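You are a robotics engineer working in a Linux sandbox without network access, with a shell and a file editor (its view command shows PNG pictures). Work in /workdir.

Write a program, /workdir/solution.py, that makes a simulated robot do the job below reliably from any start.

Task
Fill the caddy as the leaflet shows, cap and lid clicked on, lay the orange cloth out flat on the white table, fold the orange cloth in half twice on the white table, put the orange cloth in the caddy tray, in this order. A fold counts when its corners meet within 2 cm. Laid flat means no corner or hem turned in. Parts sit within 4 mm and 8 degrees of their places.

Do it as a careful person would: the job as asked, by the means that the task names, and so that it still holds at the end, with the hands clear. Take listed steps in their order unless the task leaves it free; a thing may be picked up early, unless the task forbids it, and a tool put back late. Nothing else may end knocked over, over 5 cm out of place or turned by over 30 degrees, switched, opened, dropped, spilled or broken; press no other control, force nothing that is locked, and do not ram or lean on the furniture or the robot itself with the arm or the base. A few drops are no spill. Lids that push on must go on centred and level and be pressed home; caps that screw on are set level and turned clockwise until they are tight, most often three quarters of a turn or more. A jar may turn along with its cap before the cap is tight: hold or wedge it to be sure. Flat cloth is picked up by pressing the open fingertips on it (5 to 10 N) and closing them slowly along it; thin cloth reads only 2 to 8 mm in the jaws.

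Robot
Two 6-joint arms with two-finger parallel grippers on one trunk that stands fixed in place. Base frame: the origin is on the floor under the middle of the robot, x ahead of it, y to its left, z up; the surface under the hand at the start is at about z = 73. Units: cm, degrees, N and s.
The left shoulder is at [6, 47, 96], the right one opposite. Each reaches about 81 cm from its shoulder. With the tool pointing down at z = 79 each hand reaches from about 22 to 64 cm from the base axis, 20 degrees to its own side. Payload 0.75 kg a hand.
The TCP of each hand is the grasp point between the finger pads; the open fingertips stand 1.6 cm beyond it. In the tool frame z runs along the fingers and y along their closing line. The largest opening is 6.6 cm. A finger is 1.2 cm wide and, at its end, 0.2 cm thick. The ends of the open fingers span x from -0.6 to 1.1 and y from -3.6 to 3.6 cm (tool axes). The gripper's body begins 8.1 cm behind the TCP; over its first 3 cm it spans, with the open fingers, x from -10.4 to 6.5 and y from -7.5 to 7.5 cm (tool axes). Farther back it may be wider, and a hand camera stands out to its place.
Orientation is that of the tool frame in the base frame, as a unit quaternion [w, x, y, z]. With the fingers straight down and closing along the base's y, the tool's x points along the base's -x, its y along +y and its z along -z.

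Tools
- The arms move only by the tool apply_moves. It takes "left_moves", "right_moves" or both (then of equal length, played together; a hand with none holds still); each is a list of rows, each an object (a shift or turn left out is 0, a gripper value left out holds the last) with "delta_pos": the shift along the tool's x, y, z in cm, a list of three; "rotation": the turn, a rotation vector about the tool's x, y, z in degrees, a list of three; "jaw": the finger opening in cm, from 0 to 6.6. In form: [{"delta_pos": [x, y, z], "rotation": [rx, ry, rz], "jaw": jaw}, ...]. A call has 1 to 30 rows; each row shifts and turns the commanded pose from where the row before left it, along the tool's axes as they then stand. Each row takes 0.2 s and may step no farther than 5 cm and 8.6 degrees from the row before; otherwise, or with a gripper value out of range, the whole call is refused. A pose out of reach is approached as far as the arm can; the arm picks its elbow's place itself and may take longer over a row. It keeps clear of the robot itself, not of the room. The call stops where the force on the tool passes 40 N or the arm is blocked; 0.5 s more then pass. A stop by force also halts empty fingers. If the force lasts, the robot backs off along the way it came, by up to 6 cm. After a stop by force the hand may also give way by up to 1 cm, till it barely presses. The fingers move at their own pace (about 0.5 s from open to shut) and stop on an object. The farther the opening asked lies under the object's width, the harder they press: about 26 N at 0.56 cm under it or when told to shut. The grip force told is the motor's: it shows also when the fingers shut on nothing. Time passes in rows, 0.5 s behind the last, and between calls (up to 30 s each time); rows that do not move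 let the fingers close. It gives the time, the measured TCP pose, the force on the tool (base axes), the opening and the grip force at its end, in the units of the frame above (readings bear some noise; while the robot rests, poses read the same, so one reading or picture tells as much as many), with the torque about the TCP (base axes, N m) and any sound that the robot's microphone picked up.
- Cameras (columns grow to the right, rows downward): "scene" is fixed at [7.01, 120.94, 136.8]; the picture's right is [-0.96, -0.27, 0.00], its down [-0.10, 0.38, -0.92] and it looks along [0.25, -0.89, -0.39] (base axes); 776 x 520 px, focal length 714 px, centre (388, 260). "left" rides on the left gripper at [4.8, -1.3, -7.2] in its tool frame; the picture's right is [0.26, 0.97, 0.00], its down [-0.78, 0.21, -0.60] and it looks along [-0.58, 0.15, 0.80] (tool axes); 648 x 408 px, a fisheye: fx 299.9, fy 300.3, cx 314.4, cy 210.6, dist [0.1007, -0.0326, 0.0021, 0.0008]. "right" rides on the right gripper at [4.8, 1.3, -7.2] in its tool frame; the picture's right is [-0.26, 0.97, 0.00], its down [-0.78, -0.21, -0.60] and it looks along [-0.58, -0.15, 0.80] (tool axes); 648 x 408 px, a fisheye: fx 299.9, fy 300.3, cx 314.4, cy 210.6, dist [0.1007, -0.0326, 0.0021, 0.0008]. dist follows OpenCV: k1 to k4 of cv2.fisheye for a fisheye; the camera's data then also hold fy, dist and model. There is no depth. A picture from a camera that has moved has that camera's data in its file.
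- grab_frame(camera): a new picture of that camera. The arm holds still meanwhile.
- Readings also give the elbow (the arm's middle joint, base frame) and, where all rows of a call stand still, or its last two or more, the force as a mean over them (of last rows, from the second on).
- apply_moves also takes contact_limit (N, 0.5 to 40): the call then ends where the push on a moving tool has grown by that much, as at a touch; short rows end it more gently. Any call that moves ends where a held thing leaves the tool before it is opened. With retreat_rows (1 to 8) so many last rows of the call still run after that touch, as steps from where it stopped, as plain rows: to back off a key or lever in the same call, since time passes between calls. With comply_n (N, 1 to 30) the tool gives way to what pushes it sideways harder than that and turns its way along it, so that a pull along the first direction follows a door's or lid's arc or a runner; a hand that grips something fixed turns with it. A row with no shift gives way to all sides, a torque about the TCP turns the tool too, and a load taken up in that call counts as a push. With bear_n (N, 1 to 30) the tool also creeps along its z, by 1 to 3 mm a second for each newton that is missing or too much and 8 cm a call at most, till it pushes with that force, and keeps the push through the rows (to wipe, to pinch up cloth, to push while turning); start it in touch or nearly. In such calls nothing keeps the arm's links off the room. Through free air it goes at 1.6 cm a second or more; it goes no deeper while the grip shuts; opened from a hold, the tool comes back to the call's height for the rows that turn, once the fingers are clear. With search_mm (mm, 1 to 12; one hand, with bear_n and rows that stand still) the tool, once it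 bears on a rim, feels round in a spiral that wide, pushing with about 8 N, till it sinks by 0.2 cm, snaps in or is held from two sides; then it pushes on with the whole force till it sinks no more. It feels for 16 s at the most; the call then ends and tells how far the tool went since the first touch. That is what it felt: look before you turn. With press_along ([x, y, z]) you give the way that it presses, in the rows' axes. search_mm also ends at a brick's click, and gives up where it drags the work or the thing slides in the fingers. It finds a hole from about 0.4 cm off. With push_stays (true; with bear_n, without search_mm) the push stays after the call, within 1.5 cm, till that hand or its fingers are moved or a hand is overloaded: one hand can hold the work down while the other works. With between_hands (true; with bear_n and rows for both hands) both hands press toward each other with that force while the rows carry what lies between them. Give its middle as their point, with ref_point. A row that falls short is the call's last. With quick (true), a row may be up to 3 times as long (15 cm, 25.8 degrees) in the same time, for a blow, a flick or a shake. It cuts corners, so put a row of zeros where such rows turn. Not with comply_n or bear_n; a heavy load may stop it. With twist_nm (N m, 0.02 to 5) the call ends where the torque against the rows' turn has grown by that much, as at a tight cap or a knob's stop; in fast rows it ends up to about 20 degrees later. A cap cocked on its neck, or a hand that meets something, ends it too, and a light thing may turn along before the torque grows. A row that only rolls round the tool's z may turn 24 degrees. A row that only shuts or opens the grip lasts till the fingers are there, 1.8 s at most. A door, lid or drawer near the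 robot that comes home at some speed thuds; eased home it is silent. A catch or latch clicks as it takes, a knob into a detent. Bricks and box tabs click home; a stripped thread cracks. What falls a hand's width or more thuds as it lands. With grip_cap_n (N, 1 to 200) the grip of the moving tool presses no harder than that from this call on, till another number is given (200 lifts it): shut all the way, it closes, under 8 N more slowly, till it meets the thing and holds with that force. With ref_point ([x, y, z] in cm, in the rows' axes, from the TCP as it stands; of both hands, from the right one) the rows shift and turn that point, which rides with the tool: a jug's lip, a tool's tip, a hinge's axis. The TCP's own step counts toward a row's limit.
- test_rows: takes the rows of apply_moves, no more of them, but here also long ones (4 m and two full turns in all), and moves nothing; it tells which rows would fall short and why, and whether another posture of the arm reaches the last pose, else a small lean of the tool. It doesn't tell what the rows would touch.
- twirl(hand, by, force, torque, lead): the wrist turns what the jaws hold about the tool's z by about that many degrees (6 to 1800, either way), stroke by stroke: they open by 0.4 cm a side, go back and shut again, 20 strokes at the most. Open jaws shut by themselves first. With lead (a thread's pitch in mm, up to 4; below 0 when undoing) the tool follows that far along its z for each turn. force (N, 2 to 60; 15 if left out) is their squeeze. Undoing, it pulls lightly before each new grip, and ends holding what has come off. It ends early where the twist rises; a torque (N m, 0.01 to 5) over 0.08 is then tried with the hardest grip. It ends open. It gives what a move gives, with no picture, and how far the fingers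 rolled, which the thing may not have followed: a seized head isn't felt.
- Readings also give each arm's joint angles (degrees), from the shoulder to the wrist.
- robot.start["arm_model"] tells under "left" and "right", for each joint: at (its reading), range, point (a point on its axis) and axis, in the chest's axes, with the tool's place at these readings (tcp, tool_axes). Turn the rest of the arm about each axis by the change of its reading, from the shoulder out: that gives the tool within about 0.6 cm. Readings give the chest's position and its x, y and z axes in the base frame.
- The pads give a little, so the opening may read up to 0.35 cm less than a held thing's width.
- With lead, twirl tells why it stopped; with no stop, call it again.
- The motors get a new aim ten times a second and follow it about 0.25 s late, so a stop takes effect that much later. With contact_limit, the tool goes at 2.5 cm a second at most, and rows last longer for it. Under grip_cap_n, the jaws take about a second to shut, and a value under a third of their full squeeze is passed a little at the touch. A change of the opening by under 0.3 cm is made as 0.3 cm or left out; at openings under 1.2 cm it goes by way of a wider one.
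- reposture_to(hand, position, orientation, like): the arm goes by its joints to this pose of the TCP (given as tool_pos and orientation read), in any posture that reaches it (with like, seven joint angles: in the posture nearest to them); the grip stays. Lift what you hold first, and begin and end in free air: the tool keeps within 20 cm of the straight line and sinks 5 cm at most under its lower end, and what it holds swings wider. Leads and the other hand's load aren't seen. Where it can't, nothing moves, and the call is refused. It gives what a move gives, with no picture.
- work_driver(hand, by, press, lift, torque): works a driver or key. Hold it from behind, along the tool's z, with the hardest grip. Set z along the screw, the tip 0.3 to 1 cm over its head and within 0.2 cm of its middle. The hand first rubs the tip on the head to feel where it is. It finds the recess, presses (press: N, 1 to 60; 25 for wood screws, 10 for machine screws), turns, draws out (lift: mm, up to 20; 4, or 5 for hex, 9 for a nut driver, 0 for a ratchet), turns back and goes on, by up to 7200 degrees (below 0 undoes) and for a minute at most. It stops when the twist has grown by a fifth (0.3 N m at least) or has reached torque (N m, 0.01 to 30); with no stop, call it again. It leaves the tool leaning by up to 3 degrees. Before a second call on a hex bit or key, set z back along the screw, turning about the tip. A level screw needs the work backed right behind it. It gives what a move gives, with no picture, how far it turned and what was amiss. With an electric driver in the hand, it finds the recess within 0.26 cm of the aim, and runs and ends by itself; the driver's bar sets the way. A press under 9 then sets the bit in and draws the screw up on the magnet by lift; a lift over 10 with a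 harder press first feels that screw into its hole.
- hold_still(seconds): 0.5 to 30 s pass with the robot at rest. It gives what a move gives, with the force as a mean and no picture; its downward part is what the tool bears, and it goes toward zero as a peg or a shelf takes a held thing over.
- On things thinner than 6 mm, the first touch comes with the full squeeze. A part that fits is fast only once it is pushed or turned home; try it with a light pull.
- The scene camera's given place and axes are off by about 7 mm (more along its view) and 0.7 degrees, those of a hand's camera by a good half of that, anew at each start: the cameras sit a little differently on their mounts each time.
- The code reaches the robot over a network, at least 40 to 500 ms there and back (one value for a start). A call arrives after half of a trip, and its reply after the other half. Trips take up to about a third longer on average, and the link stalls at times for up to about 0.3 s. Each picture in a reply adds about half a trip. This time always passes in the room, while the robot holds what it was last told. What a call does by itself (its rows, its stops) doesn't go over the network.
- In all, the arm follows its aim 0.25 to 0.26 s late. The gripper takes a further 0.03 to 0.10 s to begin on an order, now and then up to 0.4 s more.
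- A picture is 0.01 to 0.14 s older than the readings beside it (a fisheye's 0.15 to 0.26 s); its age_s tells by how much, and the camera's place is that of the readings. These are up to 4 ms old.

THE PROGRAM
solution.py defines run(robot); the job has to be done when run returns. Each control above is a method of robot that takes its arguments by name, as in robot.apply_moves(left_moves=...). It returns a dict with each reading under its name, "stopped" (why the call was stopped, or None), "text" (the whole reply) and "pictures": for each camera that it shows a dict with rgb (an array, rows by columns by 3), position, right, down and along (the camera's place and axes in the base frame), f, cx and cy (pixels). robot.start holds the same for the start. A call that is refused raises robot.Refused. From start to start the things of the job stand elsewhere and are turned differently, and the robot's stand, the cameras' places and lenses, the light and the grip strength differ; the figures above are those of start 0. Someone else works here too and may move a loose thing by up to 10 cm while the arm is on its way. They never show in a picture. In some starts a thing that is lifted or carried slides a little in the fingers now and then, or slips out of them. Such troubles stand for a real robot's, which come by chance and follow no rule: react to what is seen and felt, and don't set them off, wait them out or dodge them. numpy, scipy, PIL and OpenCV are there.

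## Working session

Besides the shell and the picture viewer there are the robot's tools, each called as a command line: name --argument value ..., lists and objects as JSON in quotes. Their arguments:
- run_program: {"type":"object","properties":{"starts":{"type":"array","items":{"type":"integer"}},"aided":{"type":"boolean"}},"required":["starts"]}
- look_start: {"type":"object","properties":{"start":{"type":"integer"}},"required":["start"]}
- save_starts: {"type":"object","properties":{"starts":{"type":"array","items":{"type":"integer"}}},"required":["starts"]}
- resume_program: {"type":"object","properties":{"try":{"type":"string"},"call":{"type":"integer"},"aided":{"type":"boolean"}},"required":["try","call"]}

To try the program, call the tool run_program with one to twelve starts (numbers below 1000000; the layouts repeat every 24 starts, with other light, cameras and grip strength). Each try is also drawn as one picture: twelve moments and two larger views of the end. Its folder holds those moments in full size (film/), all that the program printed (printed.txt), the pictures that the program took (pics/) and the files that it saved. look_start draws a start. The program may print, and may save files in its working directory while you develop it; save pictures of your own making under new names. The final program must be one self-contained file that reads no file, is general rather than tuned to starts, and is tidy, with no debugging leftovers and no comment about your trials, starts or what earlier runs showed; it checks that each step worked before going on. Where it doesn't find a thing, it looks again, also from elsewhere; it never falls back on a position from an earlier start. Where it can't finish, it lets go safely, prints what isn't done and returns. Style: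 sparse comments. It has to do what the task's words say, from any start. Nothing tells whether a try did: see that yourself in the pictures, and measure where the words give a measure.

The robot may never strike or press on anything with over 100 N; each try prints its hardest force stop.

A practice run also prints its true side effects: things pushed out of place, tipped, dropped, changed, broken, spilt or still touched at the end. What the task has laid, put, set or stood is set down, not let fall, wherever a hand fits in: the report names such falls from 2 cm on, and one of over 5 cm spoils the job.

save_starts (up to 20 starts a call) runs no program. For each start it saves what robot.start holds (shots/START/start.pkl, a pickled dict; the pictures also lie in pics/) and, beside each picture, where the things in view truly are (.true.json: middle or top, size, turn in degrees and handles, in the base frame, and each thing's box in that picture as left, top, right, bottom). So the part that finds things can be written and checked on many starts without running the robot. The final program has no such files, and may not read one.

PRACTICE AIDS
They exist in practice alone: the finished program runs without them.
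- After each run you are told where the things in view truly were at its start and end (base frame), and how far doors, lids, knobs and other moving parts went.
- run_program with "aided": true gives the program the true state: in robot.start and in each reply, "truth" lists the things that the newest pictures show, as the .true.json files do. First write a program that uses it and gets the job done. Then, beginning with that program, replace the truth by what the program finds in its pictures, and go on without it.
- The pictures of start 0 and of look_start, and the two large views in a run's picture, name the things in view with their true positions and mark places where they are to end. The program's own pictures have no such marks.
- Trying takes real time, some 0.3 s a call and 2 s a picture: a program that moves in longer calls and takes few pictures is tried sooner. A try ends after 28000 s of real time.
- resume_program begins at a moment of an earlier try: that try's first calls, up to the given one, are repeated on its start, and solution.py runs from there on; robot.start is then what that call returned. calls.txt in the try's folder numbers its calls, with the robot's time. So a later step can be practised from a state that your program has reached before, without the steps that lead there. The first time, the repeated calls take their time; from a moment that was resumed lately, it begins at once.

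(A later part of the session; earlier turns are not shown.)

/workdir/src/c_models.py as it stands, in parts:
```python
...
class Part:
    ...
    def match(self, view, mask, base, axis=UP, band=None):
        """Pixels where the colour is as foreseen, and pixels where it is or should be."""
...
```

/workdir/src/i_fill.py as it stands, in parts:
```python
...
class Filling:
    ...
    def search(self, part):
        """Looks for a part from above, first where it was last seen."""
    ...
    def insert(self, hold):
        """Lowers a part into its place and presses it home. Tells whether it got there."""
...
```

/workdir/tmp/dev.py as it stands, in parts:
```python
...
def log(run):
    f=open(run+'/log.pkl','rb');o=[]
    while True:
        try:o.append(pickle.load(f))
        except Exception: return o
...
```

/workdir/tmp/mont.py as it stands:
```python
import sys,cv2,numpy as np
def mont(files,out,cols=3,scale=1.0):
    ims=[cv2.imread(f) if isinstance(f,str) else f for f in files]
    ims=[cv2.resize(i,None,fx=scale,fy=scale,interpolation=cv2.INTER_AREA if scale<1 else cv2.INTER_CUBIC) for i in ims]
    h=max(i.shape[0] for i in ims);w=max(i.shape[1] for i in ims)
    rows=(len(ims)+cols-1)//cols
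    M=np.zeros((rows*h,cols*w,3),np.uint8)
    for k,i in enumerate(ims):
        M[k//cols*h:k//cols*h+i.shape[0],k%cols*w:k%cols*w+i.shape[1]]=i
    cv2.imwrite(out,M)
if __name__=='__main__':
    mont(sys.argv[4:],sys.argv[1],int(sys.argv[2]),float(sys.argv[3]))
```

```bash
cd /workdir && cat src/c_models.py; head -c 5000 runs/033_start21/notes.txt
```

```text
# ---------------------------------------------------------------- the hand as its camera sees it

PAD = vec(0.33, 0.0, 1.66)
BLADE = [(0.83, 0, 1.66), (0.83, 0.22, 1.66), (-0.16, 0, 1.66), (-0.16, 0.22, 1.66), (1.48, 1.55, -1.5),
         (-1.81, 0.46, -3), (2.06, 2.72, -4.3), (2.06, 0.8, -4.3), (-3, 0.9, -6.4), (0, 0.9, -7), (0, 3, -7)]
KNUCKLE = [(x, y, z) for y in (0.6, 2.9) for x, z in
           ((2.1, -4.3), (2.6, -4.4), (2.9, -4.75), (3.0, -5.2), (2.9, -5.6), (2.1, -8), (1, -7.5), (1.3, -4.8))]


class Mount:
    """Where a hand's camera sits in the tool frame, measured on the fingers in its picture."""

    def __init__(self, side):
        s = 1 if side == 'left' else -1
        self.told_p = vec(4.84, -1.27 * s, -7.25)
        self.told_R = turn([0, 0, -14.94 * s]) @ np.array([[0, -0.8013, -0.5982], [1, 0, 0], [0, -0.5982, 0.8013]])
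        self.told_R = Rotation.from_matrix(self.told_R).as_matrix()
        self.p, self.R, self.share = self.told_p, self.told_R, 0.6

    def measure(self, view, gap):
        pairs, signs = [], []
        for s in (-1, 1):
            a, a2, b, _, d, c = (np.array(BLADE[:6]) + [0, gap / 2, 0]) * [1, s, 1]
            for piece in (segment(a, b, 0.1)[1:-1], segment(b, c, 0.25)[1:], segment(d, a2, 0.18)[:-1]):
                pairs.append(piece)
                signs += [-s] * len(piece)
        pairs, signs = np.concatenate(pairs), np.array(signs)

        def place(x):
            return view.image_of((pairs - self.told_p - x[:3]) @ (turn(x[3:]) @ self.told_R))

        def contrast(x):
            q = place(x)
            n = 3 * normals_of(q) * signs[:, None]
            return np.clip(sample(shade, q[:, 0] + n) - sample(shade, q[:, 0] - n), -0.2, 0.8).mean()

        shade, span = np.log(view.grey + 8), np.arange(-1.0, 1.01, 0.1)
        first = max((vec(dx, dy, dz, 0, 0, 0) for dx in span for dy in span for dz in (-0.5, 0, 0.5)), key=contrast)
        x, share, _ = fit_edges(view.grey, lambda x: (signs, place), first, (np.zeros(6), [0.3] * 6), (8, 5, 3, 2), 8)
        if share > self.share:
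            self.p, self.R, self.share = self.told_p + x[:3], turn(x[3:]) @ self.told_R, share

    def fingers(self, view, gap):
        mask = np.zeros(view.grey.shape, np.uint8)
        for s in (-1, 1):
            for body in (BLADE, KNUCKLE):
                corners = (np.array(body) + [0, gap / 2, 0]) * [1, s, 1]
                points = (corners[:, None] + corners[None]).reshape(-1, 3) / 2
                cv2.fillConvexPoly(mask, cv2.convexHull(np.int32(view.image_of((points - self.p) @ self.R))), 1)
        return cv2.dilate(mask, np.ones((7, 7), np.uint8)) > 0


# ---------------------------------------------------------------- the caddy (origin: under the tray's middle)

FAR = 24


class Caddy:
    HALF, WALL, HEIGHT, FLOOR, END = 9.43, 0.45, 2.17, 0.5, 15.18
    SOCKETS = {'tin': (12.28, -5.8, 2.23, 2.67, 1.7), 'brush': (12.28, 0.0, 0.68, 1.12, 3.6),
               'spray': (12.28, 5.97, 1.62, 2.05, 3.6)}

    def __init__(self, xy=(0, 0), yaw=0.0):
        self.origin, self.R = at(xy, TABLE), turn([0, 0, yaw])
        h, i = self.HALF, self.HALF - self.WALL
        self.boxes = [((-h, -h, 0), (h, h, self.FLOOR), 0.36), ((h, -h, 0), (self.END, h, self.FLOOR), 0.3)]
        for lo, hi in (((-h, -h), (-i, h)), ((i, -h), (h, h)), ((-h, -h), (h, -i)), ((-h, i), (h, h))):
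            self.boxes.append(((*lo, 0), (*hi, self.HEIGHT), 0.42))
        pieces = []
        for half in (h, i):
            corners = [(-half, -half), (half, -half), (half, half), (-half, half)]
            pieces += [segment(at(corners[k - 1], self.HEIGHT), at(corners[k], self.HEIGHT), 0.45) for k in range(4)]
        plate = [(h, -h), (self.END, -h), (self.END, h), (h, h)]
        pieces += [segment(at(plate[k], self.FLOOR), at(plate[k + 1], self.FLOOR), 0.45) for k in range(3)]
        foot = [(self.END, h), (-h, h), (-h, -h), (self.END, -h)]
        pieces += [segment(at(foot[k], 0.02), at(foot[k + 1], 0.02), 0.45) for k in range(3)]
        for x, y, inner, outer, top in self.SOCKETS.values():
            pieces += [arc(vec(x, y, top), r, n=int(16 + 12 * r)) for r in (inner, outer)]
        self.pairs = np.concatenate(pieces)

    @property
    def yaw(self):
        return heading(self.R[:, 0])

    def world(self, points):
        return self.origin + np.asarray(points, float) @ self.R.T

    def local(self, points):
        return (np.asarray(points, float) - self.origin) @ self.R

    def place_of(self, part, height):
        return self.world([*self.SOCKETS[part.socket][:2], height])

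    def cast(self, eye, rays):
        """Range and rough brightness of what each ray meets."""
        far, shade = np.full(len(rays), 1e3), np.ones(len(rays))

        def meet(t, valid, value):
            nearer = valid & (t > 0) & (t < far)
            far[nearer] = t[nearer]
            shade[nearer] = np.broadcast_to(value, t.shape)[nearer]

        rays = np.where(np.abs(rays) < 1e-9, 1e-9, rays)
        for lo, hi, top_shade in self.boxes:
            a, b = (np.array(lo) - eye) / rays, (np.array(hi) - eye) / rays
            enter = np.minimum(a, b)
            meet(enter.max(1), enter.max(1) < np.maximum(a, b).min(1), np.where(enter.argmax(1) == 2, top_shade, 0.2))
        for x, y, inner, outer, top in self.SOCKETS.values():
            o, d = eye[:2] - (x, y), rays[:, :2]
            t = (top - eye[2]) / rays[:, 2]
            r = np.linalg.norm(o + d * t[:, None], axis=1)
            meet(t, (r > inner) & (r < outer), 0.42)
            dd, od = (d * d).sum(1), d @ o
            for radius, sign in ((outer, -1), (inner, 1)):
                root = od ** 2 - dd * (o @ o - radius ** 2)
                t = (-od + sign * np.sqrt(np.abs(root))) / dd
                z = eye[2] + t * rays[:, 2]
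                meet(t, (root > 0) & (z > 0) & (z < top), 0.2)
        return far, shade

    def edges_seen(self, view):
        """Indices of the edge points in view, and whether each gets brighter or darker along its normal."""
        q = view.pixels(self.world(self.pairs))
        eye, n = self.local(view.p), normals_of(q)
        to_points = self.pairs[:, 0] - eye
        reach = np.linalg.norm(to_points, axis=1)
        shown = (self.cast(eye, to_points / reach[:, None])[0] > reach - 0.15) & view.sees(q[:, 0])
        before, after = (self.cast(eye, view.rays(q[:, 0] + s * n) @ self.R)[1] for s in (-1.0, 1.0))
        keep = np.flatnonzero(shown & (np.abs(after - before) > np.where(reach < FAR, 0.1, 0.4)))
        return keep, np.sign(after - before)[keep]

    def locate(self, view, slack, tilt=1.0, guesses=1):
        """Moves the view's pose till the caddy's edges fit.

        Gives the share of the edge points that fit, and their number.
        """
        R0, p0, pivot = view.R, view.p, view.reading[0]
        points = self.world(self.pairs)

        def placed(x):
            E = turn(x[3:])
            return E @ R0, pivot + E @ (p0 - pivot) + x[:3]

        def image(x, keep):
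            R, p = placed(x)
            return view.image_of((points[keep] - p) @ R)

        def edges(x):
            view.R, view.p = placed(x)
            keep, signs = self.edges_seen(view)
            return signs, lambda x: image(x, keep)

        keep, signs = (a[::2] for a in self.edges_seen(view))
        if len(keep) < 20:
            return 0.0, 0
        shade = np.log(view.grey + 10)
        slopes = np.dstack([np.clip(cv2.Sobel(shade, -1, *d) / 4, -0.15, 0.15) for d in ((1, 0), (0, 1))])
        slopes = cv2.GaussianBlur(slopes * view.clear[..., None], (0, 0), 0.8)
        span = np.arange(-slack, slack + 0.01, max(0.08, slack / 16))
        shifts = np.stack(np.meshgrid(span, span), -1).reshape(-1, 2)
        tips = [(0, 0)] + [tuple(tilt * toward(a)) for a in range(0, 360, 60) if guesses > 1]
        starts = []
        for tip in tips:
            for dz in np.linspace(-0.5, 0.5, 3) * slack:
                for spin in np.linspace(-2, 2, 3 if tilt < 2 else 5) * tilt:
                    x = vec(0, 0, dz, *tip, spin)
                    q = image(x, keep)
                    drift = np.stack([(image(x + 0.1 * e, keep) - q)[:, 0] / 0.1 for e in np.eye(6)[:2]])
                    met = sample(slopes, q[:, 0] + np.tensordot(shifts, drift, 1), cv2.INTER_NEAREST)
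                    score = (met * (normals_of(q) * signs[:, None])).sum((1, 2))
                    starts.append((score.max(), x + np.r_[shifts[score.argmax()], 0, 0, 0, 0]))
        starts = [x for _, x in sorted(starts, key=lambda s: -s[0])[:guesses + 1]] + [np.zeros(6)]
        spread, root = vec(slack, slack, 0.6 * slack, tilt, tilt, tilt), np.sqrt(view.grey)
        fits = [fit_edges(root, edges, x, (np.zeros(6), spread), (7, 5, 4, 3, 2, 2), 0.15) for x in starts]
        x, share, count = max(fits, key=lambda fit: fit[2] - 2.5 * norm(fit[0] / spread) ** 2)
        view.R, view.p = placed(x)
        return share, count

    def seen_in(self, view, slack, tilt, guesses=1):
        """The caddy where a view shows it, or None if it is not near its place."""
        R, p, seen = view.R, view.p, Caddy(self.origin, self.yaw)
        share, count = seen.locate(view, slack, tilt, guesses)
        E = R @ view.R.T
        seen.origin, seen.R, seen.share, seen.count = p + E @ (seen.origin - view.p), E @ seen.R, share, count
        view.R, view.p = R, p
        return seen if share > 0.45 and count > 50 else None

    @classmethod
    def guess(cls, view):
        """The dark oblong on the light table that looks most like the caddy."""
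        cell = 0.5
        grid = np.stack(np.meshgrid(np.arange(15, 85, cell), np.arange(-75, 60, cell), indexing='ij'), -1)
        px = view.pixels(np.dstack([grid, np.full(grid.shape[:2], TABLE + 1.5)]))
        dark = np.where(sample(view.hsv[..., 2], px) < 0.52, 1.0, -1.0) * view.sees(px)
        offsets = np.stack(np.meshgrid(*[np.arange(-22, 22.1, cell)] * 2, indexing='ij'), -1)
        middle, best = vec((cls.END - cls.HALF) / 2, 0), (-1e9, None)
        for yaw in range(-40, 41, 8):
            spin = turn([0, 0, yaw])[:2, :2]
            outside = (np.abs(offsets @ spin - middle) - vec((cls.END + cls.HALF) / 2, cls.HALF)).max(-1)
            score = cv2.filter2D(dark, -1, (outside < 0) - 2.0 * ((outside > 0.5) & (outside < 3)),
                                 borderType=cv2.BORDER_CONSTANT)
            if score.max() > best[0]:
                best = (score.max(), (grid.reshape(-1, 2)[score.argmax()], yaw))
        return cls(*best[1])


# ---------------------------------------------------------------- the round parts

def frame_along(axis):
    side = unit(np.cross(vec(0.1, 1, 0), axis))
    return np.column_stack([side, np.cross(axis, side), axis])


class Part:
    """A round part, known by its coloured bands: (colour, radius, from, to, coloured on top too)."""

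    def __init__(self, name, radius, height, grip, bands, socket, entry, seat, foot=0.0, hidden=0.0):
        """grip: the fingertips' height on it; entry and seat: its height as it enters its place, and in it."""
        self.name, self.radius, self.height, self.grip, self.bands = name, radius, height, grip, bands
        self.socket, self.entry, self.seat, self.foot, self.hidden = socket, entry, seat, foot, hidden
        self.opening = min(6.6, 2 * radius + 2.6)
        self.base, self.placed = None, False

    def shown(self, hidden):
        return [(colour, r, max(low, hidden), high, solid) for colour, r, low, high, solid in self.bands]

    def balls(self):
        r = max(self.radius, 0.9)
        if self.height < 2 * r:
            return [(*(self.base + at((r - 0.6) * toward(a), self.height - 0.6)), 0.7) for a in range(0, 360, 30)]
        return [(*(self.base + z * UP), r) for z in np.linspace(r, self.height - 0.7 * r, 8)]

    def hide(self, view, base, axis, low=0.0):
        ends = [arc(z * UP, self.radius + 0.15, n=16)[:, 0] for z in np.linspace(low, self.height, 4)]
        hull = cv2.convexHull(np.int32(view.pixels(base + np.concatenate(ends) @ frame_along(axis).T)))
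        view.clear = view.clear & (cv2.fillConvexPoly(np.zeros(view.grey.shape, np.uint8), hull, 1) == 0)

    @staticmethod
    def outline(band, base, axis, eye):
        _, r, low, high, solid = band
        F = frame_along(axis)
        eye = (eye - base) @ F
        mid, half = math.atan2(eye[1], eye[0]), math.acos(min(1.0, r / max(norm(eye[:2]), 1e-6)))
        sides = [[vec(r * math.cos(a), r * math.sin(a), z) for z in (low, high)] for a in (mid + half, mid - half)]
        n = int(8 + 8 * r)
        pieces = [arc(low * UP, r, mid - half, mid + half, n)]
        if high > low:
            pieces.append(segment(*sides[0], 0.25))
        pieces.append(arc(high * UP, r, mid + half, mid - half + 2 * math.pi * solid, n + n // 2 * solid))
        if high > low:
            pieces.append(segment(*sides[1][::-1], 0.25))
        return np.concatenate(pieces)

    def drawn(self, view, band, base, axis):
        return view.pixels(base + self.outline(band, base, axis, view.p) @ frame_along(axis).T)

    def match(self, view, mask, base, axis=UP, band=None):
        """Pixels where the colour is as foreseen, and pixels where it is or should be."""
        q = self.drawn(view, band or self.shown(self.hidden)[0], base, axis)[:, 0]
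        pad = int(3 + 0.15 * np.ptp(q, axis=0).min())
        lo = np.maximum(q.min(0).astype(int) - pad, 0)
        hi = np.minimum(q.max(0).astype(int) + pad + 1, mask.shape[::-1])
        if (hi - lo).min() < 2:
            return 0, 0
        window = np.s_[lo[1]:hi[1], lo[0]:hi[0]]
        shape = np.zeros(mask[window].shape, np.uint8)
        cv2.fillPoly(shape, [np.int32((q - lo) * 8)], 1, 8, 3)
        around = (cv2.dilate(shape, np.ones((2 * pad + 1,) * 2, np.uint8)) > 0) & view.clear[window]
        return int((mask[window] & around & (shape > 0)).sum()), int(((mask[window] | (shape > 0)) & around).sum())

    def fit(self, view, base, axis, spread, frame=np.eye(3), bands=None):
        """Fits the part near a given pose. spread: how far it may shift and turn about the frame's axes.

        Gives its base, its axis and the share of its outline that fits.
        """
        bands, spread = bands or self.shown(self.hidden), np.asarray(spread, float)
        middle = (bands[0][2] + bands[0][3]) / 2
        pivot, rows = base + middle * axis, view.grey.shape[0]
        mask = view.mask(bands[0][0])

        def placed(x):
            new_axis = turn(frame @ x[3:]) @ axis
            return pivot + frame @ x[:3] - middle * new_axis, new_axis

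        def overlap(x):
            both, either = self.match(view, mask, *placed(x), bands[0])
            return both / (either + 20) - 0.004 * ((x / spread) ** 2).sum()

        def edges(x):
            at_base, at_axis = placed(x)
            pairs = [self.outline(band, at_base, at_axis, view.p) for band in bands]
            layer = np.concatenate([np.full(len(p), k * rows) for k, p in enumerate(pairs)])
            pairs = np.concatenate(pairs)

            def image(x):
                b, a = placed(x)
                return view.pixels(b + pairs @ frame_along(a).T)

            keep = view.sees(image(x)[:, 0])
            return np.ones(keep.sum()), lambda x: (image(x) + layer[:, None, None] * vec(0, 1))[keep]

        x = np.zeros(6)
        best = overlap(x)
        for size in (1.0, 0.5, 0.25, 0.12):
            for _ in range(5):
                steps = [x + s * size * spread * e for e in np.eye(6)[spread > 0.11] for s in (-1, 1)]
                scores = [overlap(step) for step in steps]
                if max(scores) <= best:
                    break
                best, x = max(scores), steps[int(np.argmax(scores))]
        layers = []
        for band in bands:
            tint = view.tint(band[0])
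            shown = tint[view.mask(band[0])] if band[0] in COLOURS else np.zeros(0)
            layers.append(np.tanh(tint / (0.6 * np.median(shown) if len(shown) > 30 else 0.3)))
        x, share, count = fit_edges(np.vstack(layers), edges, x, (np.zeros(6), spread), (8, 6, 4, 3, 2), 0.06)
        return *placed(x), share if count >= 12 else 0.0

    def find(self, views, allowed):
        """Where the part stands on the table, by all views together, or None."""
        colour, r, low, high, _ = self.shown(self.hidden)[0]
        masks = [view.mask(colour) & view.clear for view in views]
        best = (0.0, None)
        for view, mask in zip(views, masks):
            joined = cv2.morphologyEx(mask.view(np.uint8), cv2.MORPH_CLOSE, np.ones((3, 3), np.uint8))
            _, _, stats, middles = cv2.connectedComponentsWithStats(joined)
            for area, middle in zip(stats[1:, 4], middles[1:]):
                base = at(view.on_level(middle, TABLE + self.foot + (low + high) / 2), TABLE + self.foot)
                if area < 25 or not allowed(base):
                    continue
                base, _, share = self.fit(view, base, UP, [0.8, 0.8, 0.1, 0.1, 0.1, 0.1])
                both, either = self.match(view, mask, base)
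                score = both / (either + 40) * (0.5 + share)
                if score < 0.45:
                    continue
                for other, other_mask in zip(views, masks):
                    if other is not view:
                        near = [self.match(other, other_mask, base + 0.7 * vec(i, j, 0))
                                for i in (-1, 0, 1) for j in (-1, 0, 1)]
                        both, either = max(near, key=lambda m: m[0] / (m[1] + 40))
                        score += 0.5 * (both - 0.35 * either) / (either + 100)
                if score > max(best[0], 0.45):
                    best = (score, base)
        return best[1]


def make_parts():
    """The parts in the leaflet's order."""
    return [Part('tin', 2.15, 3.7, 1.9, [('yellow', 1.94, 3.7, 3.7, True), ('purple', 2.29, 1.3, 2.95, False)], 'tin', 1.7, 0.55),
            Part('lid', 2.4, 1.3, 0.35, [('purple', 2.4, 0.0, 1.3, True)], 'tin', 4.25, 3.45),
            Part('brush', 0.65, 11.0, 4.6, [('red', 0.68, 0.1, 6.97, False)], 'brush', 3.6, 0.55, foot=0.6, hidden=1.8),
            Part('spray', 1.55, 9.6, 4.4, [('blue', 1.67, 3.78, 6.9, False)], 'spray', 3.6, 0.55),
            Part('cap', 1.5, 3.0, 0.9, [('blue', 1.5, 0.0, 3.0, True)], 'spray', 10.15, 7.9)]
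caddy [ 51.08 -30.32] 0.19 0.9 [-0.1  0.1  0.2 -2.  -0.3  1.9  0.2 -0.1  0.7 -2.7 -3.6  2.5] 0.27
13   pick right tin [ 36. -41.  77. -49.   5.  -6.] seen [-0.36  0.07  0.26]
     close 0.83 [0.05 0.05 0.15] miss [ 0.02 -0.14 -0.12]
     gap 4.22 [ 0.75 -0.    3.49] [-0.15 -0.   -0.99]
  bring tin yaw 22.72 pitch 8.4
     in hand 0.88 [-0.15  0.02 -0.05] [ 0.4 -0.8 -0.1]
21     caddy 0.84 175 [ 51.07 -30.03  73.95] [ 0.73 -0.07  0.11] off [-0.06  0.06  3.84] [ 0.7 -0.2]
     in hand 0.89 [-0.    0.01 -0.  ] [ 0.1 -0.3 -0. ]
23     caddy 0.58 114 [ 51.29 -30.17  72.91] [-0.43 -0.17 -0.17] off [0.09 0.23 2.84] [ 0.1 -1.5]
26      poised [-0.08  0.14  1.71] [-0.1  0.7] 4.24 [-5.  1. 14.] []
27      lowered [0.17 0.21 0.62] [-0.5  0.4] 4.24 [-9. -0. 18.] []
29 STOP stopped in row 2 (right hand): the force on the tool changed by as much as was asked; the 
29      searched [0.16 0.18 0.57] [-1.2  0.2] 4.22 [ 2. -0.  3.] []
     in hand 0.86 [ 0.11 -0.   -0.59] [ 0.1 -0.4 -0. ]
33     caddy 0.80 94 [ 51.29 -29.83  73.35] [ 0.11 -0.13 -0.23] off [-0.48 -0.54  2.19] [0.8 0.2]
     in hand 0.77 [0.07 0.   0.31] [-1.7  0.1  0.3]
35     caddy 0.72 104 [ 51.32 -29.87  73.16] [-0.55 -0.17 -0.38] off [ 0.01 -0.16  1.9 ] [1.9 0.5]
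36      poised [ 0.02 -0.09  1.31] [-0.   0.5] 4.22 [ 4.  1. -1.] []
37      lowered [ 0.07 -0.09  0.95] [-0.4  0.7] 4.22 [-6. -3. 11.] []
39 STOP stopped in row 2 (right hand): the force on the tool changed by as much as was asked; the 
39      searched [ 0.11 -0.06  0.74] [-1.   0.3] 4.22 [0. 0. 3.] []
     in hand 0.83 [ 0.05  0.01 -0.13] [-0.1 -0.6  0. ]
42     caddy 0.66 106 [ 51.37 -29.86  73.15] [-0.34 -0.15  0.02] off [-0.15 -0.09  2.52] [-0.  -0.3]
45      poised [ 0.06 -0.11  1.76] [-0.1  0.3] 4.22 [-9. -4.  9.] []
46      lowered [ 0.29 -0.07  0.72] [-0.7  0.2] 4.22 [-12.  -4.  16.] []
48 STOP stopped in row 2 (right hand): the force on the tool changed by as much as was asked; the 
48      searched [-0.14  0.12  0.76] [-2.1 -0.1] 4.22 [2. 1. 2.] []
     in hand 0.83 [ 0.06 -0.01 -0.21] [ 0.3  0.5 -0.1]
52     caddy 0.80 98 [ 51.29 -29.84  73.37] [-0.31 -0.07 -0.06] off [-0.12 -0.07  1.65] [-0.   0.5]
55      poised [-0.13  0.08  1.33] [0.3 0.1] 4.22 [-5. -0.  1.] []
56      lowered [-0.01  0.06  0.73] [-0.1  0.5] 4.22 [-5.  0.  9.] []
58 STOP stopped in row 2 (right hand): the force on the tool changed by as much as was asked; the 
58      searched [-0.32  0.51  0.76] [-2.2  0.2] 4.22 [ 2.  1. -0.] []
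     in hand 0.83 [-0.01  0.   -0.01] [ 0.5 -0.  -0.1]
61     caddy 0.58 95 [ 51.21 -29.79  72.99] [-0.29 -0.04 -0.15] off [ 0.14 -0.15  2.53] [-0.3 -0.1]
64      poised [0.56 0.02 2.23] [-1.2  0.1] 4.22 [6. 0. 4.] []
65      lowered [0.7  0.11 1.22] [-1.7  0. ] 4.24 [ 1.  0. 19.] []
67 STOP stopped in row 1 (right hand): the force on the tool changed by as much as was asked; the 
67      searched [1.07 0.27 0.88] [2.6 1. ] 4.24 [-1. -1.  2.] []
     in hand 0.85 [-0.02 -0.02 -1.35] [-1.3  3.2  0.2]
71     caddy 0.84 65 [ 51.13 -29.53  73.52] [ 0.45 -0.06 -0.59] off [-0.86 -0.52  2.  ] [1.5 4.5]
     in hand 0.78 [ 0.04 -0.01 -0.02] [-1.1  0.4  0.2]
74     caddy 0.79 100 [ 51.1  -29.26  73.54] [ 0.44 -0.03 -0.69] off [-0.31  0.03  2.07] [1.2 0.4]
77      poised [0.17 0.32 2.  ] [-0.3 -0.3] 4.22 [-9.  2. 13.] []
78      lowered [0.34 0.48 1.94] [-0.8 -1.2] 4.22 [-14.   1.  30.] []
80 STOP stopped in row 2 (right hand): the force on the tool changed by as much as was asked; the 
80      searched [0.07 0.93 1.74] [ 1.1 -0.5] 4.22 [-0. -1.  3.] []
Traceback (most recent call last):
  File "solution.py", line 1986, in run
    Filling(c).fill(); note(robot.n, 'FILLED', robot.last['time'])
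    ~~~~~~~~~~~~~~~^^
  File "solution.py", line 1852, in fill
    self.put(part)
    ~~~~~~~~^^^^^^
  File "solution.py", line 1836, in put
    if hold and self.insert(hold):
                ~~~~~~~~~~~^^^^^^
  File "solution.py", line 1782, in insert
    raise Trouble('the %s would not go into its place' % part.name)
<run_path>.Trouble: the tin would not go into its place

ROOM 29.95 -19.71 40.29
98 SURVEY 1 area 0.23 open 0.22 [ 52.2   2.   73.1  57.   -2.6  73.1  68.1 -11.3  74.8  60.5   4.2  73.1] [ 6.6  7.6  8.6 14.2 17.3 20.8] 
105   Pinch l 0 corner [52.6  1.4] off [ 0.4 -0.8  0.7] yaw 127 skew 30 pitch -36 op 4.0 GAP 0.9
110   Pinch r 0 corner [ 63.9 -11.9] off [ 1.  -0.3  2. ] yaw 37 skew -15 pitch 36 op 4.0 GAP 0.38
115    taut 16.18 L [ 36.5  13.8 101. ] 0.28 R [ 36.2  -3.  101.2] 0.36 | 
117    hang L [26.1 13.4 85.2] 0.28 R [25.9 -2.3 84.5] 0.34 | [26.2 17.2 89.6] [23.7  2.1 75.2] [26.5 -5.3 80.3] [35.4  1.  73.6]
118    laid L [55.7 12.7 73.4] 0.28 R [56.3 -1.  75. ] 0.34 | 
122 SURVEY 2 area 0.27 open 0.26 [ 57.8  16.   73.1  46.2  -2.7  73.1  56.5 -10.   73.1  60.8   1.3  73.2] [12.1 12.6 15.  15.1 22.  26. ] 
128   Pinch l 0 corner [58.2 15.8] off [ 0.2 -1.1  0.4] yaw -31 skew -15 pitch 8 op 4.0 GAP 0.16
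133   Pinch r 0 corner [57.5 -9.9] off [ 1.  -1.1  1.8] yaw 25 skew 75 pitch 24 op 4.0 G
```

```bash
cd /workdir && python tmp/mr.py 4 1.0 100,0,560,330 033_start21:17-75; python - <<'E'
import sys; sys.path.insert(0,'tmp')
from dev import *
for n,name,kw,r,t in log('runs/033_start21')[:80]:
    T={t['name']:t for t in r.get('truth',[])}
    if 'right_tool_pos' in r and n>18: print(n,name[:5],r['right_tool_pos'],r['right_force'],[l[:150] for l in r['text'].split('\n') if 'first touch' in l or 'heard' in l])
    if 'putty tin' in T: print('     tin',T['putty tin']['centre'],T.get('caddy tray',{}).get('top'),T.get('caddy tray',{}).get('yaw'))
E
```

```text
     tin [34.8, -40.8, 74.8] [50.3, -30.0, 73.6] -90.0
     tin [34.8, -40.8, 74.8] [50.3, -30.0, 73.6] -90.0
     tin [34.8, -40.8, 74.8] [50.3, -30.0, 73.6] -90.0
     tin [34.8, -40.8, 74.8] [50.3, -30.0, 73.6] -90.0
     tin [34.8, -40.8, 74.8] [50.3, -30.0, 73.6] -90.0
     tin [34.8, -40.8, 74.8] [50.3, -30.0, 73.6] -90.0
     tin [34.8, -40.8, 74.8] [50.3, -30.0, 73.6] -90.0
     tin [34.8, -40.8, 74.8] [50.3, -30.0, 73.6] -90.0
     tin [34.8, -40.8, 74.8] [50.3, -30.0, 73.6] -90.0
     tin [34.8, -40.8, 74.8] [50.3, -30.0, 73.6] -90.0
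     tin [34.8, -40.8, 74.8] [50.3, -30.0, 73.6] -90.0
     tin [34.8, -40.8, 74.8] [50.3, -30.0, 73.6] -90.0
     tin [34.8, -40.8, 74.8] [50.3, -30.0, 73.6] -90.0
     tin [34.8, -40.8, 74.8] [50.3, -30.0, 73.6] -90.0
     tin [34.8, -40.8, 74.8] [50.3, -30.0, 73.6] -90.0
     tin [34.8, -40.8, 74.8] [50.3, -30.0, 73.6] -90.0
     tin [34.8, -40.8, 74.8] [50.3, -30.0, 73.6] -90.0
     tin [34.8, -40.8, 74.8] [50.3, -30.0, 73.6] -90.0
     tin [34.9, -40.9, 74.9] [50.3, -30.0, 73.6] -90.0
19 apply [35.28, -41.51, 80.25] [-0.9, -0.1, -2.6] []
     tin [35.2, -41.0, 78.8] [50.3, -30.0, 73.6] -90.0
20 apply [62.76, -35.99, 80.61] [-6.7, -0.9, 0.8] []
     tin [62.6, -35.8, 79.1] [50.3, -30.0, 73.6] -90.0
     tin [62.6, -35.8, 79.1] [50.3, -30.0, 73.6] -90.0
22 apply [63.02, -35.97, 78.67] [-1.6, -0.6, 0.6] []
     tin [62.8, -35.8, 77.2] [50.3, -30.0, 73.6] -90.0
     tin [62.8, -35.8, 77.2] [50.3, -30.0, 73.6] -90.0
24 apply [63.01, -36.01, 77.96] [-6.5, -1.0, 11.3] []
     tin [62.8, -35.8, 76.5] [50.3, -30.0, 73.6] -90.0
25 apply [62.91, -36.02, 77.76] [-8.0, -0.8, 13.4] []
     tin [62.7, -35.8, 76.4] [50.3, -30.0, 73.6] -90.0
26 apply [62.82, -35.99, 77.5] [-5.4, 0.6, 14.4] []
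     tin [62.6, -35.8, 76.2] [50.3, -30.0, 73.6] -90.0
27 apply [63.03, -35.96, 76.4] [-9.3, -0.3, 17.5] []
     tin [62.7, -35.8, 75.4] [50.3, -30.0, 73.6] -90.0
28 apply [62.97, -36.03, 76.36] [3.6, -0.3, 6.9] ['the right tool went since the first touch: [-0.03, -0.04, -0.05]']
     tin [62.7, -35.8, 75.5] [50.4, -30.0, 73.6] -90.0
29 apply [62.99, -36.02, 76.34] [1.7, -0.4, 2.6] []
     tin [62.7, -35.8, 75.5] [50.4, -30.0, 73.6] -90.0
30 apply [62.75, -36.1, 77.35] [1.7, 1.0, -3.5] []
     tin [62.4, -36.0, 76.5] [50.3, -30.1, 73.6] -90.0
31 apply [62.7, -36.17, 77.4] [-5.5, -1.7, 2.2] []
     tin [62.4, -36.0, 76.5] [50.3, -30.1, 73.6] -90.0
32 apply [62.64, -36.3, 77.81] [-7.1, -0.5, 1.1] []
     tin [62.3, -36.2, 76.9] [50.3, -30.1, 73.6] -90.0
     tin [62.3, -36.2, 76.9] [50.3, -30.1, 73.6] -90.0
34 apply [63.12, -35.96, 77.71] [-4.5, -1.2, 2.1] []
     tin [62.8, -35.8, 76.5] [50.3, -30.1, 73.6] -90.0
     tin [62.8, -35.8, 76.5] [50.3, -30.1, 73.6] -90.0
36 apply [63.06, -35.94, 77.1] [4.2, 0.7, -0.9] []
     tin [62.8, -35.7, 75.9] [50.4, -30.1, 73.6] -90.0
37 apply [63.08, -35.95, 76.73] [-6.5, -3.0, 10.6] []
     tin [62.8, -35.8, 75.5] [50.4, -30.1, 73.6] -90.0
38 apply [63.1, -35.95, 76.51] [1.4, 0.4, 9.1] ['the right tool went since the first touch: [0.02, -0.01, -0.21]']
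     tin [62.8, -35.8, 75.5] [50.4, -30.0, 73.6] -90.0
39 apply [63.1, -35.95, 76.51] [0.3, 0.1, 3.4] []
     tin [62.8, -35.8, 75.5] [50.4, -30.0, 73.6] -90.0
40 apply [63.27, -36.0, 78.06] [0.7, -0.3, -2.0] []
     tin [62.9, -35.8, 77.0] [50.4, -30.0, 73.6] -90.0
41 apply [63.05, -35.83, 78.16] [-7.0, -0.5, 0.9] []
     tin [62.7, -35.7, 77.1] [50.4, -30.0, 73.6] -90.0
     tin [62.7, -35.6, 77.1] [50.4, -30.0, 73.6] -90.0
43 apply [63.23, -35.78, 77.53] [-10.7, -2.2, 4.6] []
     tin [62.9, -35.6, 76.5] [50.4, -30.0, 73.6] -90.0
44 apply [63.22, -35.85, 77.39] [-4.1, -2.1, 10.2] []
     tin [62.9, -35.7, 76.4] [50.4, -30.0, 73.6] -90.0
45 apply [63.24, -35.86, 77.38] [-9.0, -3.6, 9.0] []
     tin [62.9, -35.7, 76.4] [50.4, -30.0, 73.6] -90.0
46 apply [63.43, -35.85, 76.33] [-11.6, -4.5, 16.5] []
     tin [63.0, -35.7, 75.5] [50.6, -30.0, 73.6] -89.0
47 apply [62.95, -35.71, 76.37] [5.1, -1.3, 7.1] ['the right tool went since the first touch: [-0.46, 0.15, 0.01]']
     tin [62.6, -35.5, 75.5] [50.3, -29.7, 73.6] -90.0
48 apply [62.97, -35.7, 76.35] [2.0, 0.9, 1.5] []
     tin [62.6, -35.5, 75.5] [50.3, -29.7, 73.6] -90.0
49 apply [62.97, -35.61, 77.08] [1.3, -0.5, -2.7] []
     tin [62.6, -35.5, 76.3] [50.3, -29.7, 73.6] -90.0
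50 apply [63.17, -35.64, 77.19] [-9.5, -0.9, 3.2] []
     tin [62.7, -35.5, 76.3] [50.3, -29.7, 73.6] -90.0
51 apply [63.07, -35.76, 77.27] [4.0, 1.1, -2.4] []
     tin [62.6, -35.7, 76.4] [50.3, -29.7, 73.6] -90.0
     tin [62.6, -35.7, 76.4] [50.3, -29.7, 73.6] -90.0
53 apply [63.12, -35.63, 77.4] [-6.9, -2.0, 0.8] []
     tin [62.7, -35.5, 76.5] [50.3, -29.7, 73.6] -90.0
54 apply [63.38, -35.62, 77.4] [-6.8, -0.1, 2.9] []
     tin [62.9, -35.5, 76.6] [50.3, -29.7, 73.6] -90.0
55 apply [63.08, -35.64, 76.96] [-5.1, -0.3, 1.2] []
     tin [62.6, -35.5, 76.1] [50.3, -29.7, 73.6] -90.0
56 apply [63.17, -35.65, 76.34] [-5.1, 0.3, 9.0] []
     tin [62.7, -35.5, 75.5] [50.3, -29.7, 73.6] -90.0
57 apply [62.77, -35.24, 76.38] [12.6, 1.1, 6.0] ['the right tool went since the first touch: [-0.36, 0.46, 0.05]']
     tin [62.4, -35.1, 75.5] [50.2, -29.3, 73.6] -90.0
58 apply [62.8, -35.24, 76.36] [1.9, 0.7, -0.1] []
     tin [62.4, -35.1, 75.5] [50.2, -29.3, 73.6] -90.0
59 apply [62.95, -35.27, 77.77] [2.5, 0.8, -2.2] []
     tin [62.5, -35.1, 77.0] [50.2, -29.3, 73.6] -90.0
60 apply [63.25, -35.82, 77.77] [-7.7, -0.7, 0.6] []
     tin [62.8, -35.7, 76.9] [50.2, -29.3, 73.6] -90.0
     tin [62.8, -35.7, 76.9] [50.2, -29.3, 73.6] -90.0
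62 apply [63.32, -35.82, 77.47] [-6.2, -1.3, 9.9] []
     tin [62.9, -35.7, 76.6] [50.2, -29.3, 73.6] -90.0
63 apply [63.61, -35.72, 77.44] [-7.9, -2.2, 10.9] []
     tin [63.2, -35.6, 76.6] [50.2, -29.3, 73.6] -90.0
64 apply [63.62, -35.67, 77.45] [5.8, 0.5, 4.4] []
     tin [63.2, -35.5, 76.6] [50.2, -29.3, 73.6] -90.0
65 apply [63.72, -35.61, 76.42] [0.6, 0.5, 18.7] []
     tin [63.1, -35.4, 76.6] [50.2, -29.3, 73.6] -90.0
66 apply [64.19, -35.38, 76.08] [-4.0, -1.3, 10.4] ['the right tool went since the first touch: [0.48, 0.18, -0.36]']
     tin [63.4, -35.3, 76.5] [50.6, -29.2, 73.6] -90.0
67 apply [64.18, -35.38, 76.1] [-0.6, -1.4, 2.5] []
     tin [63.4, -35.3, 76.5] [50.6, -29.2, 73.6] -90.0
68 apply [63.61, -35.39, 76.25] [10.1, 1.4, -2.7] []
     tin [62.8, -35.3, 76.7] [50.6, -29.2, 73.6] -90.0
69 apply [62.64, -35.82, 76.2] [10.4, 2.3, -1.0] []
     tin [62.1, -35.7, 76.7] [50.4, -29.2, 73.6] -90.0
70 apply [62.33, -35.97, 76.37] [0.1, 0.2, -2.9] []
     tin [61.7, -35.8, 76.9] [50.2, -29.2, 73.6] -91.0
     tin [61.7, -35.8, 76.9] [50.2, -29.2, 73.6] -91.0
72 apply [63.4, -35.14, 76.93] [-4.6, -0.2, 0.5] []
     tin [62.7, -35.1, 77.4] [50.2, -29.2, 73.6] -91.0
73 apply [62.93, -35.23, 76.52] [-2.9, 0.9, 2.0] []
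     tin [62.3, -35.2, 76.9] [50.2, -29.2, 73.6] -91.0
     tin [62.3, -35.2, 76.9] [50.2, -29.2, 73.6] -91.0
75 apply [63.38, -34.98, 76.52] [-1.8, 2.1, 8.5] []
     tin [62.7, -34.9, 76.9] [50.2, -29.2, 73.6] -91.0
76 apply [63.36, -35.0, 76.42] [0.4, 3.0, 10.9] []
     tin [62.7, -34.9, 76.8] [50.2, -29.2, 73.6] -91.0
77 apply [63.38, -34.98, 76.44] [-9.1, 1.8, 13.0] []
     tin [62.7, -34.9, 76.8] [50.2, -29.2, 73.6] -91.0
78 apply [63.55, -34.84, 76.38] [-14.2, 1.4, 29.5] []
     tin [62.8, -34.8, 76.8] [50.2, -29.2, 73.6] -90.0
79 apply [63.3, -34.36, 76.22] [-10.5, -3.0, 11.7] ['the right tool went since the first touch: [-0.21, 0.48, -0.24]']
     tin [62.6, -34.4, 76.6] [50.3, -29.2, 73.6] -90.0
```

View /workdir/tmp/m.png

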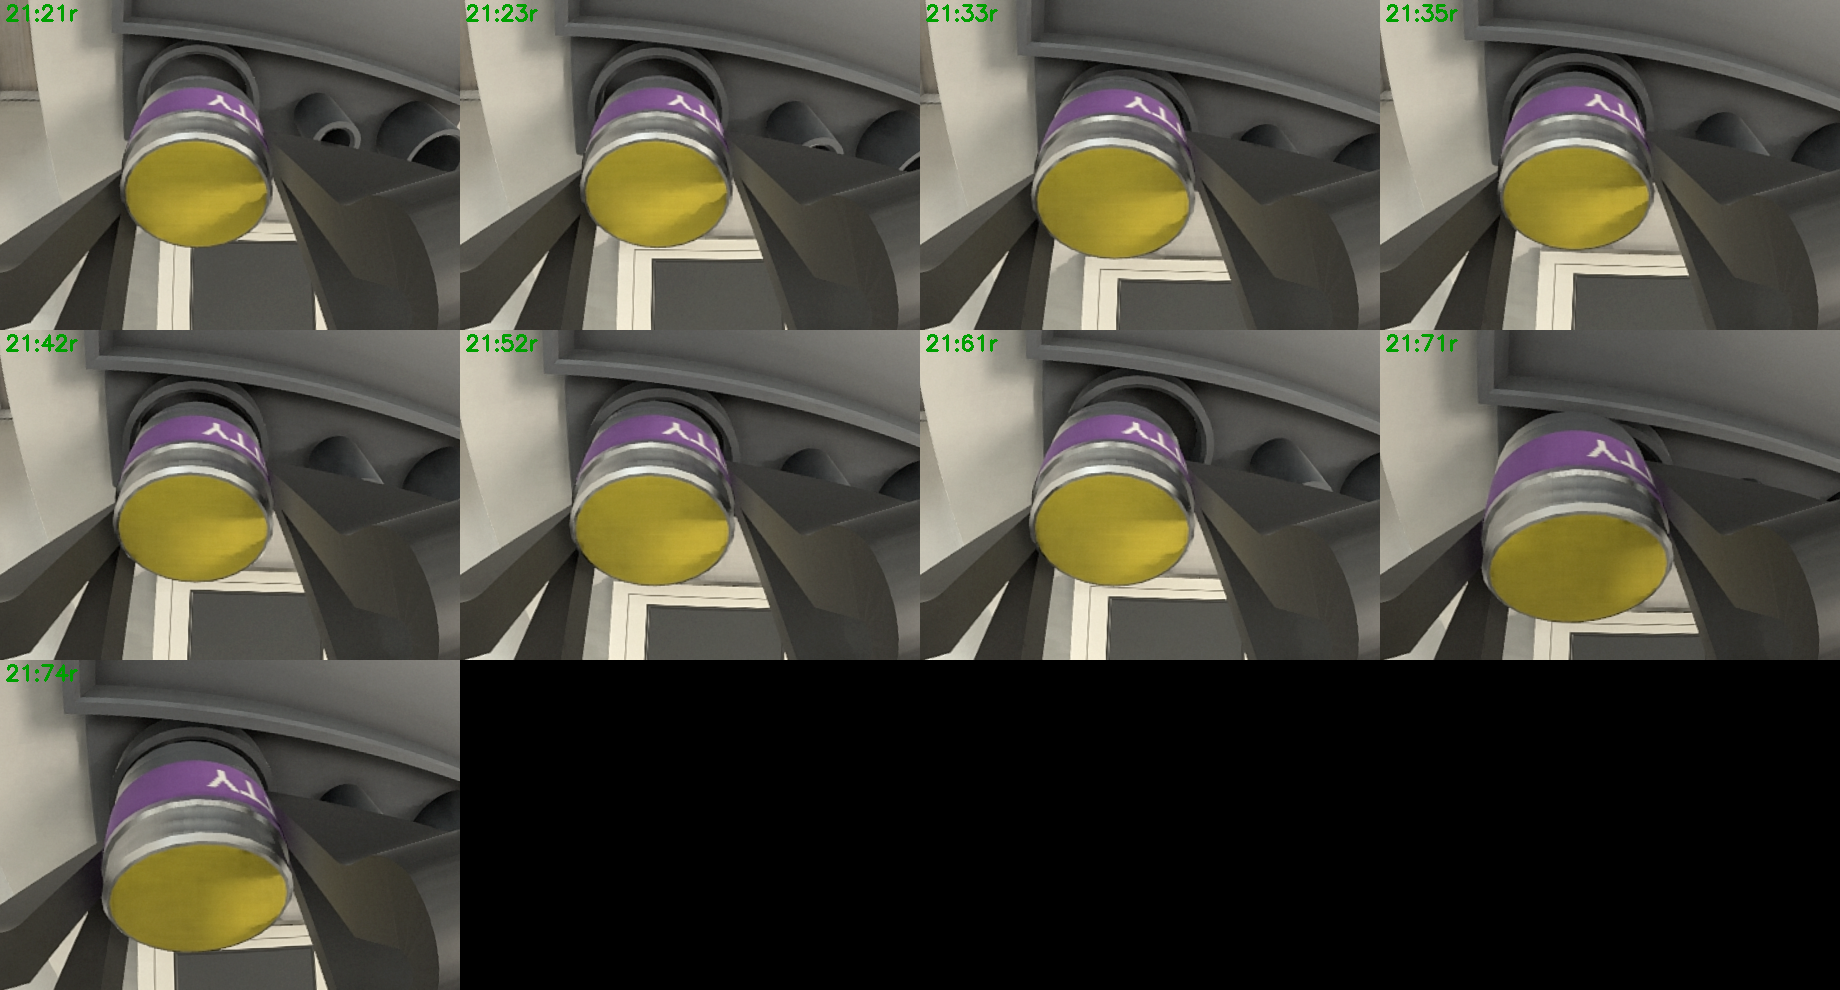

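```bash
cd /workdir && cat > tmp/st1.py <<'E'
from dev import *
import re
NAME={'tin':'putty tin','lid':'putty lid','brush':'dust brush','spray':'screen spray','cap':'spray cap'}
SEAT={'tin':75.4,'lid':77.1,'brush':79.1,'spray':78.4,'cap':82.3}
which=sys.argv[1]
for run in sorted(sum([glob.glob('runs/%s_*'%r) for r in sys.argv[2:]],[])):
    L={e[0]:e[3] for e in log(run)}; part=None; out=[]; zs=[]
    for l in open(run+'/notes.txt'):
        m=re.search(r'bring (\w+)',l)
        if m: part=m.group(1)
        if part!=which: continue
        m=re.match(r'(\d+)\s+caddy ([\d.]+) (\d+) \[([^\]]*)\]',l)
        if m: out.append('c%s/%s:%.2f'%(m.group(2)[1:],m.group(3),float(m.group(4).split()[2])-73))
        m=re.match(r'(\d+)\s+(lowered|searched|checked|seated|pushed) \[([^\]]*)\]',l)
        if m:
            T={t['name']:t for t in L[int(m.group(1))].get('truth',[])}; t=T.get(NAME[part])
            o=np.array(m.group(3).split(),float)
            out.append('%s(%.1f,%.1f) %.2f|%s'%(m.group(2)[0].upper(),o[0],o[1],o[2],'%.1f'%(t['centre'][2]-SEAT[part]) if t else '?'))
        m=re.search(r'SEATED ([\d.]+) \[([^\]]*)\] \[([^\]]*)\]',l)
        if m: out.append('OK '+m.group(1)+' '+' '.join(m.group(2).split())+' / '+' '.join(m.group(3).split()))
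    print(run[5:],' '.join(out)[:260])
E
python tmp/st1.py tin 030 033
```

```text
030_start10 c.92/265:0.30 c.80/158:0.43 L(-0.2,-0.1) 0.15|0.1
030_start13 c.87/242:0.25 c.81/158:0.40 L(0.1,-0.0) 0.96|0.9 S(0.1,0.0) 0.09|0.0
030_start17 c.85/188:0.19 c.78/141:0.15 L(-0.1,-0.0) 0.29|0.1
030_start21 c.85/196:0.37 c.83/148:0.30 L(0.1,-0.0) 1.15|0.9 S(-0.2,-0.1) 0.52|0.4
030_start3 c.92/220:-0.14 c.85/94:-0.14 L(-0.1,-0.1) 0.31|0.1
030_start36 c.91/181:0.73 c.69/105:-0.17 L(0.1,0.1) 0.82|0.9 S(-0.2,0.0) 0.23|0.4
030_start4 
030_start6 c.90/267:0.02 c.83/156:0.09 L(0.1,-0.0) 1.00|0.9 S(0.2,-0.1) 0.11|0.0
030_start8 c.89/198:0.35 c.87/124:0.41 L(-0.1,-0.0) 0.81|0.8 S(0.2,0.1) 0.13|0.3
030_start9 c.83/197:0.32 c.79/142:0.30 L(0.1,-0.0) 1.09|0.9 S(0.1,-0.0) 0.20|0.0
033_start0 c.92/173:0.46 c.80/121:0.44 L(-0.1,-0.0) 0.18|0.1 C(-0.0,-0.0) 0.17|0.1 OK 0.84 -0.13 -0.03 0.11 / 0.11 -0.05
033_start16 c.93/203:0.08 c.87/152:-0.08 L(0.0,-0.0) 0.28|0.0 C(0.0,-0.0) 0.28|0.0 OK 0.87 0.03 0.01 0.59 / 0.08 -0.21
033_start17 c.83/185:0.53 c.82/161:0.49 L(0.1,0.0) 0.21|0.1 C(0.1,0.0) 0.20|0.1 OK 0.89 -0.01 -0.03 0.01 / -0.22 -0.02
033_start2 c.88/235:0.11 c.83/133:0.17 L(0.0,-0.0) 0.14|0.2 C(0.0,0.0) 0.13|0.2 OK 0.88 0.03 -0.02 0.2 / -0.2 -0.27
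033_start21 c.84/175:0.95 c.58/114:-0.09 L(0.2,0.2) 0.62|0.0 S(0.2,0.2) 0.57|0.1 c.80/94:0.35 c.72/104:0.16 L(0.1,-0.1) 0.95|0.1 S(0.1,-0.1) 0.74|0.1 c.66/106:0.15 L(0.3,-0.1) 0.72|0.1 S(-0.1,0.1) 0.76|0.1 c.80/98:0.37 L(-0.0,0.1) 0.73|0.1 S(-0.3,0.5) 0.76|0.1 c.58/95:-0.
033_start3 c.88/201:0.18 c.87/99:0.27 L(-0.0,-0.0) 0.20|0.1 C(0.0,-0.0) 0.19|0.1 OK 0.86 -0.05 -0.1 0.2 / 0.05 0.55
033_start36 c.88/179:0.66 c.75/125:0.62 L(-0.0,0.0) 0.23|0.1 C(-0.0,0.0) 0.22|0.1 OK 0.83 -0.06 -0. 0.2 / 0.3 -0.42
033_start4 c.90/159:0.73 c.84/128:0.69 L(-0.0,-0.0) 0.21|0.1 C(-0.0,-0.0) 0.20|0.1 OK 0.81 -0.11 -0.04 0.24 / 0.58 -0.67
033_start5 c.83/199:0.18 c.79/123:0.23 L(-0.0,0.0) 0.19|0.1 C(-0.0,-0.0) 0.18|0.1 OK 0.88 0.02 -0.05 0.14 / -0.36 -0.02
033_start7 c.86/183:0.08 c.81/139:0.06 L(0.1,-0.0) 0.19|0.1 C(0.1,-0.0) 0.18|0.1 OK 0.90 0.13 -0.01 0.12 / -0.65 -0.09
033_start8 c.92/220:0.36 c.87/163:0.32 L(0.0,-0.0) 0.17|0.0 C(0.0,-0.0) 0.16|0.0 OK 0.88 -0.07 -0.06 0.23 / -0.12 -0.08
033_start9 c.84/211:0.01 c.80/145:0.16 L(0.1,0.1) 1.03|1.0 S(0.1,0.0) 0.05|0.0 C(0.1,0.0) 0.04|0.0 OK 0.86 0.13 -0.02 0.09 / -0.76 0.01
```

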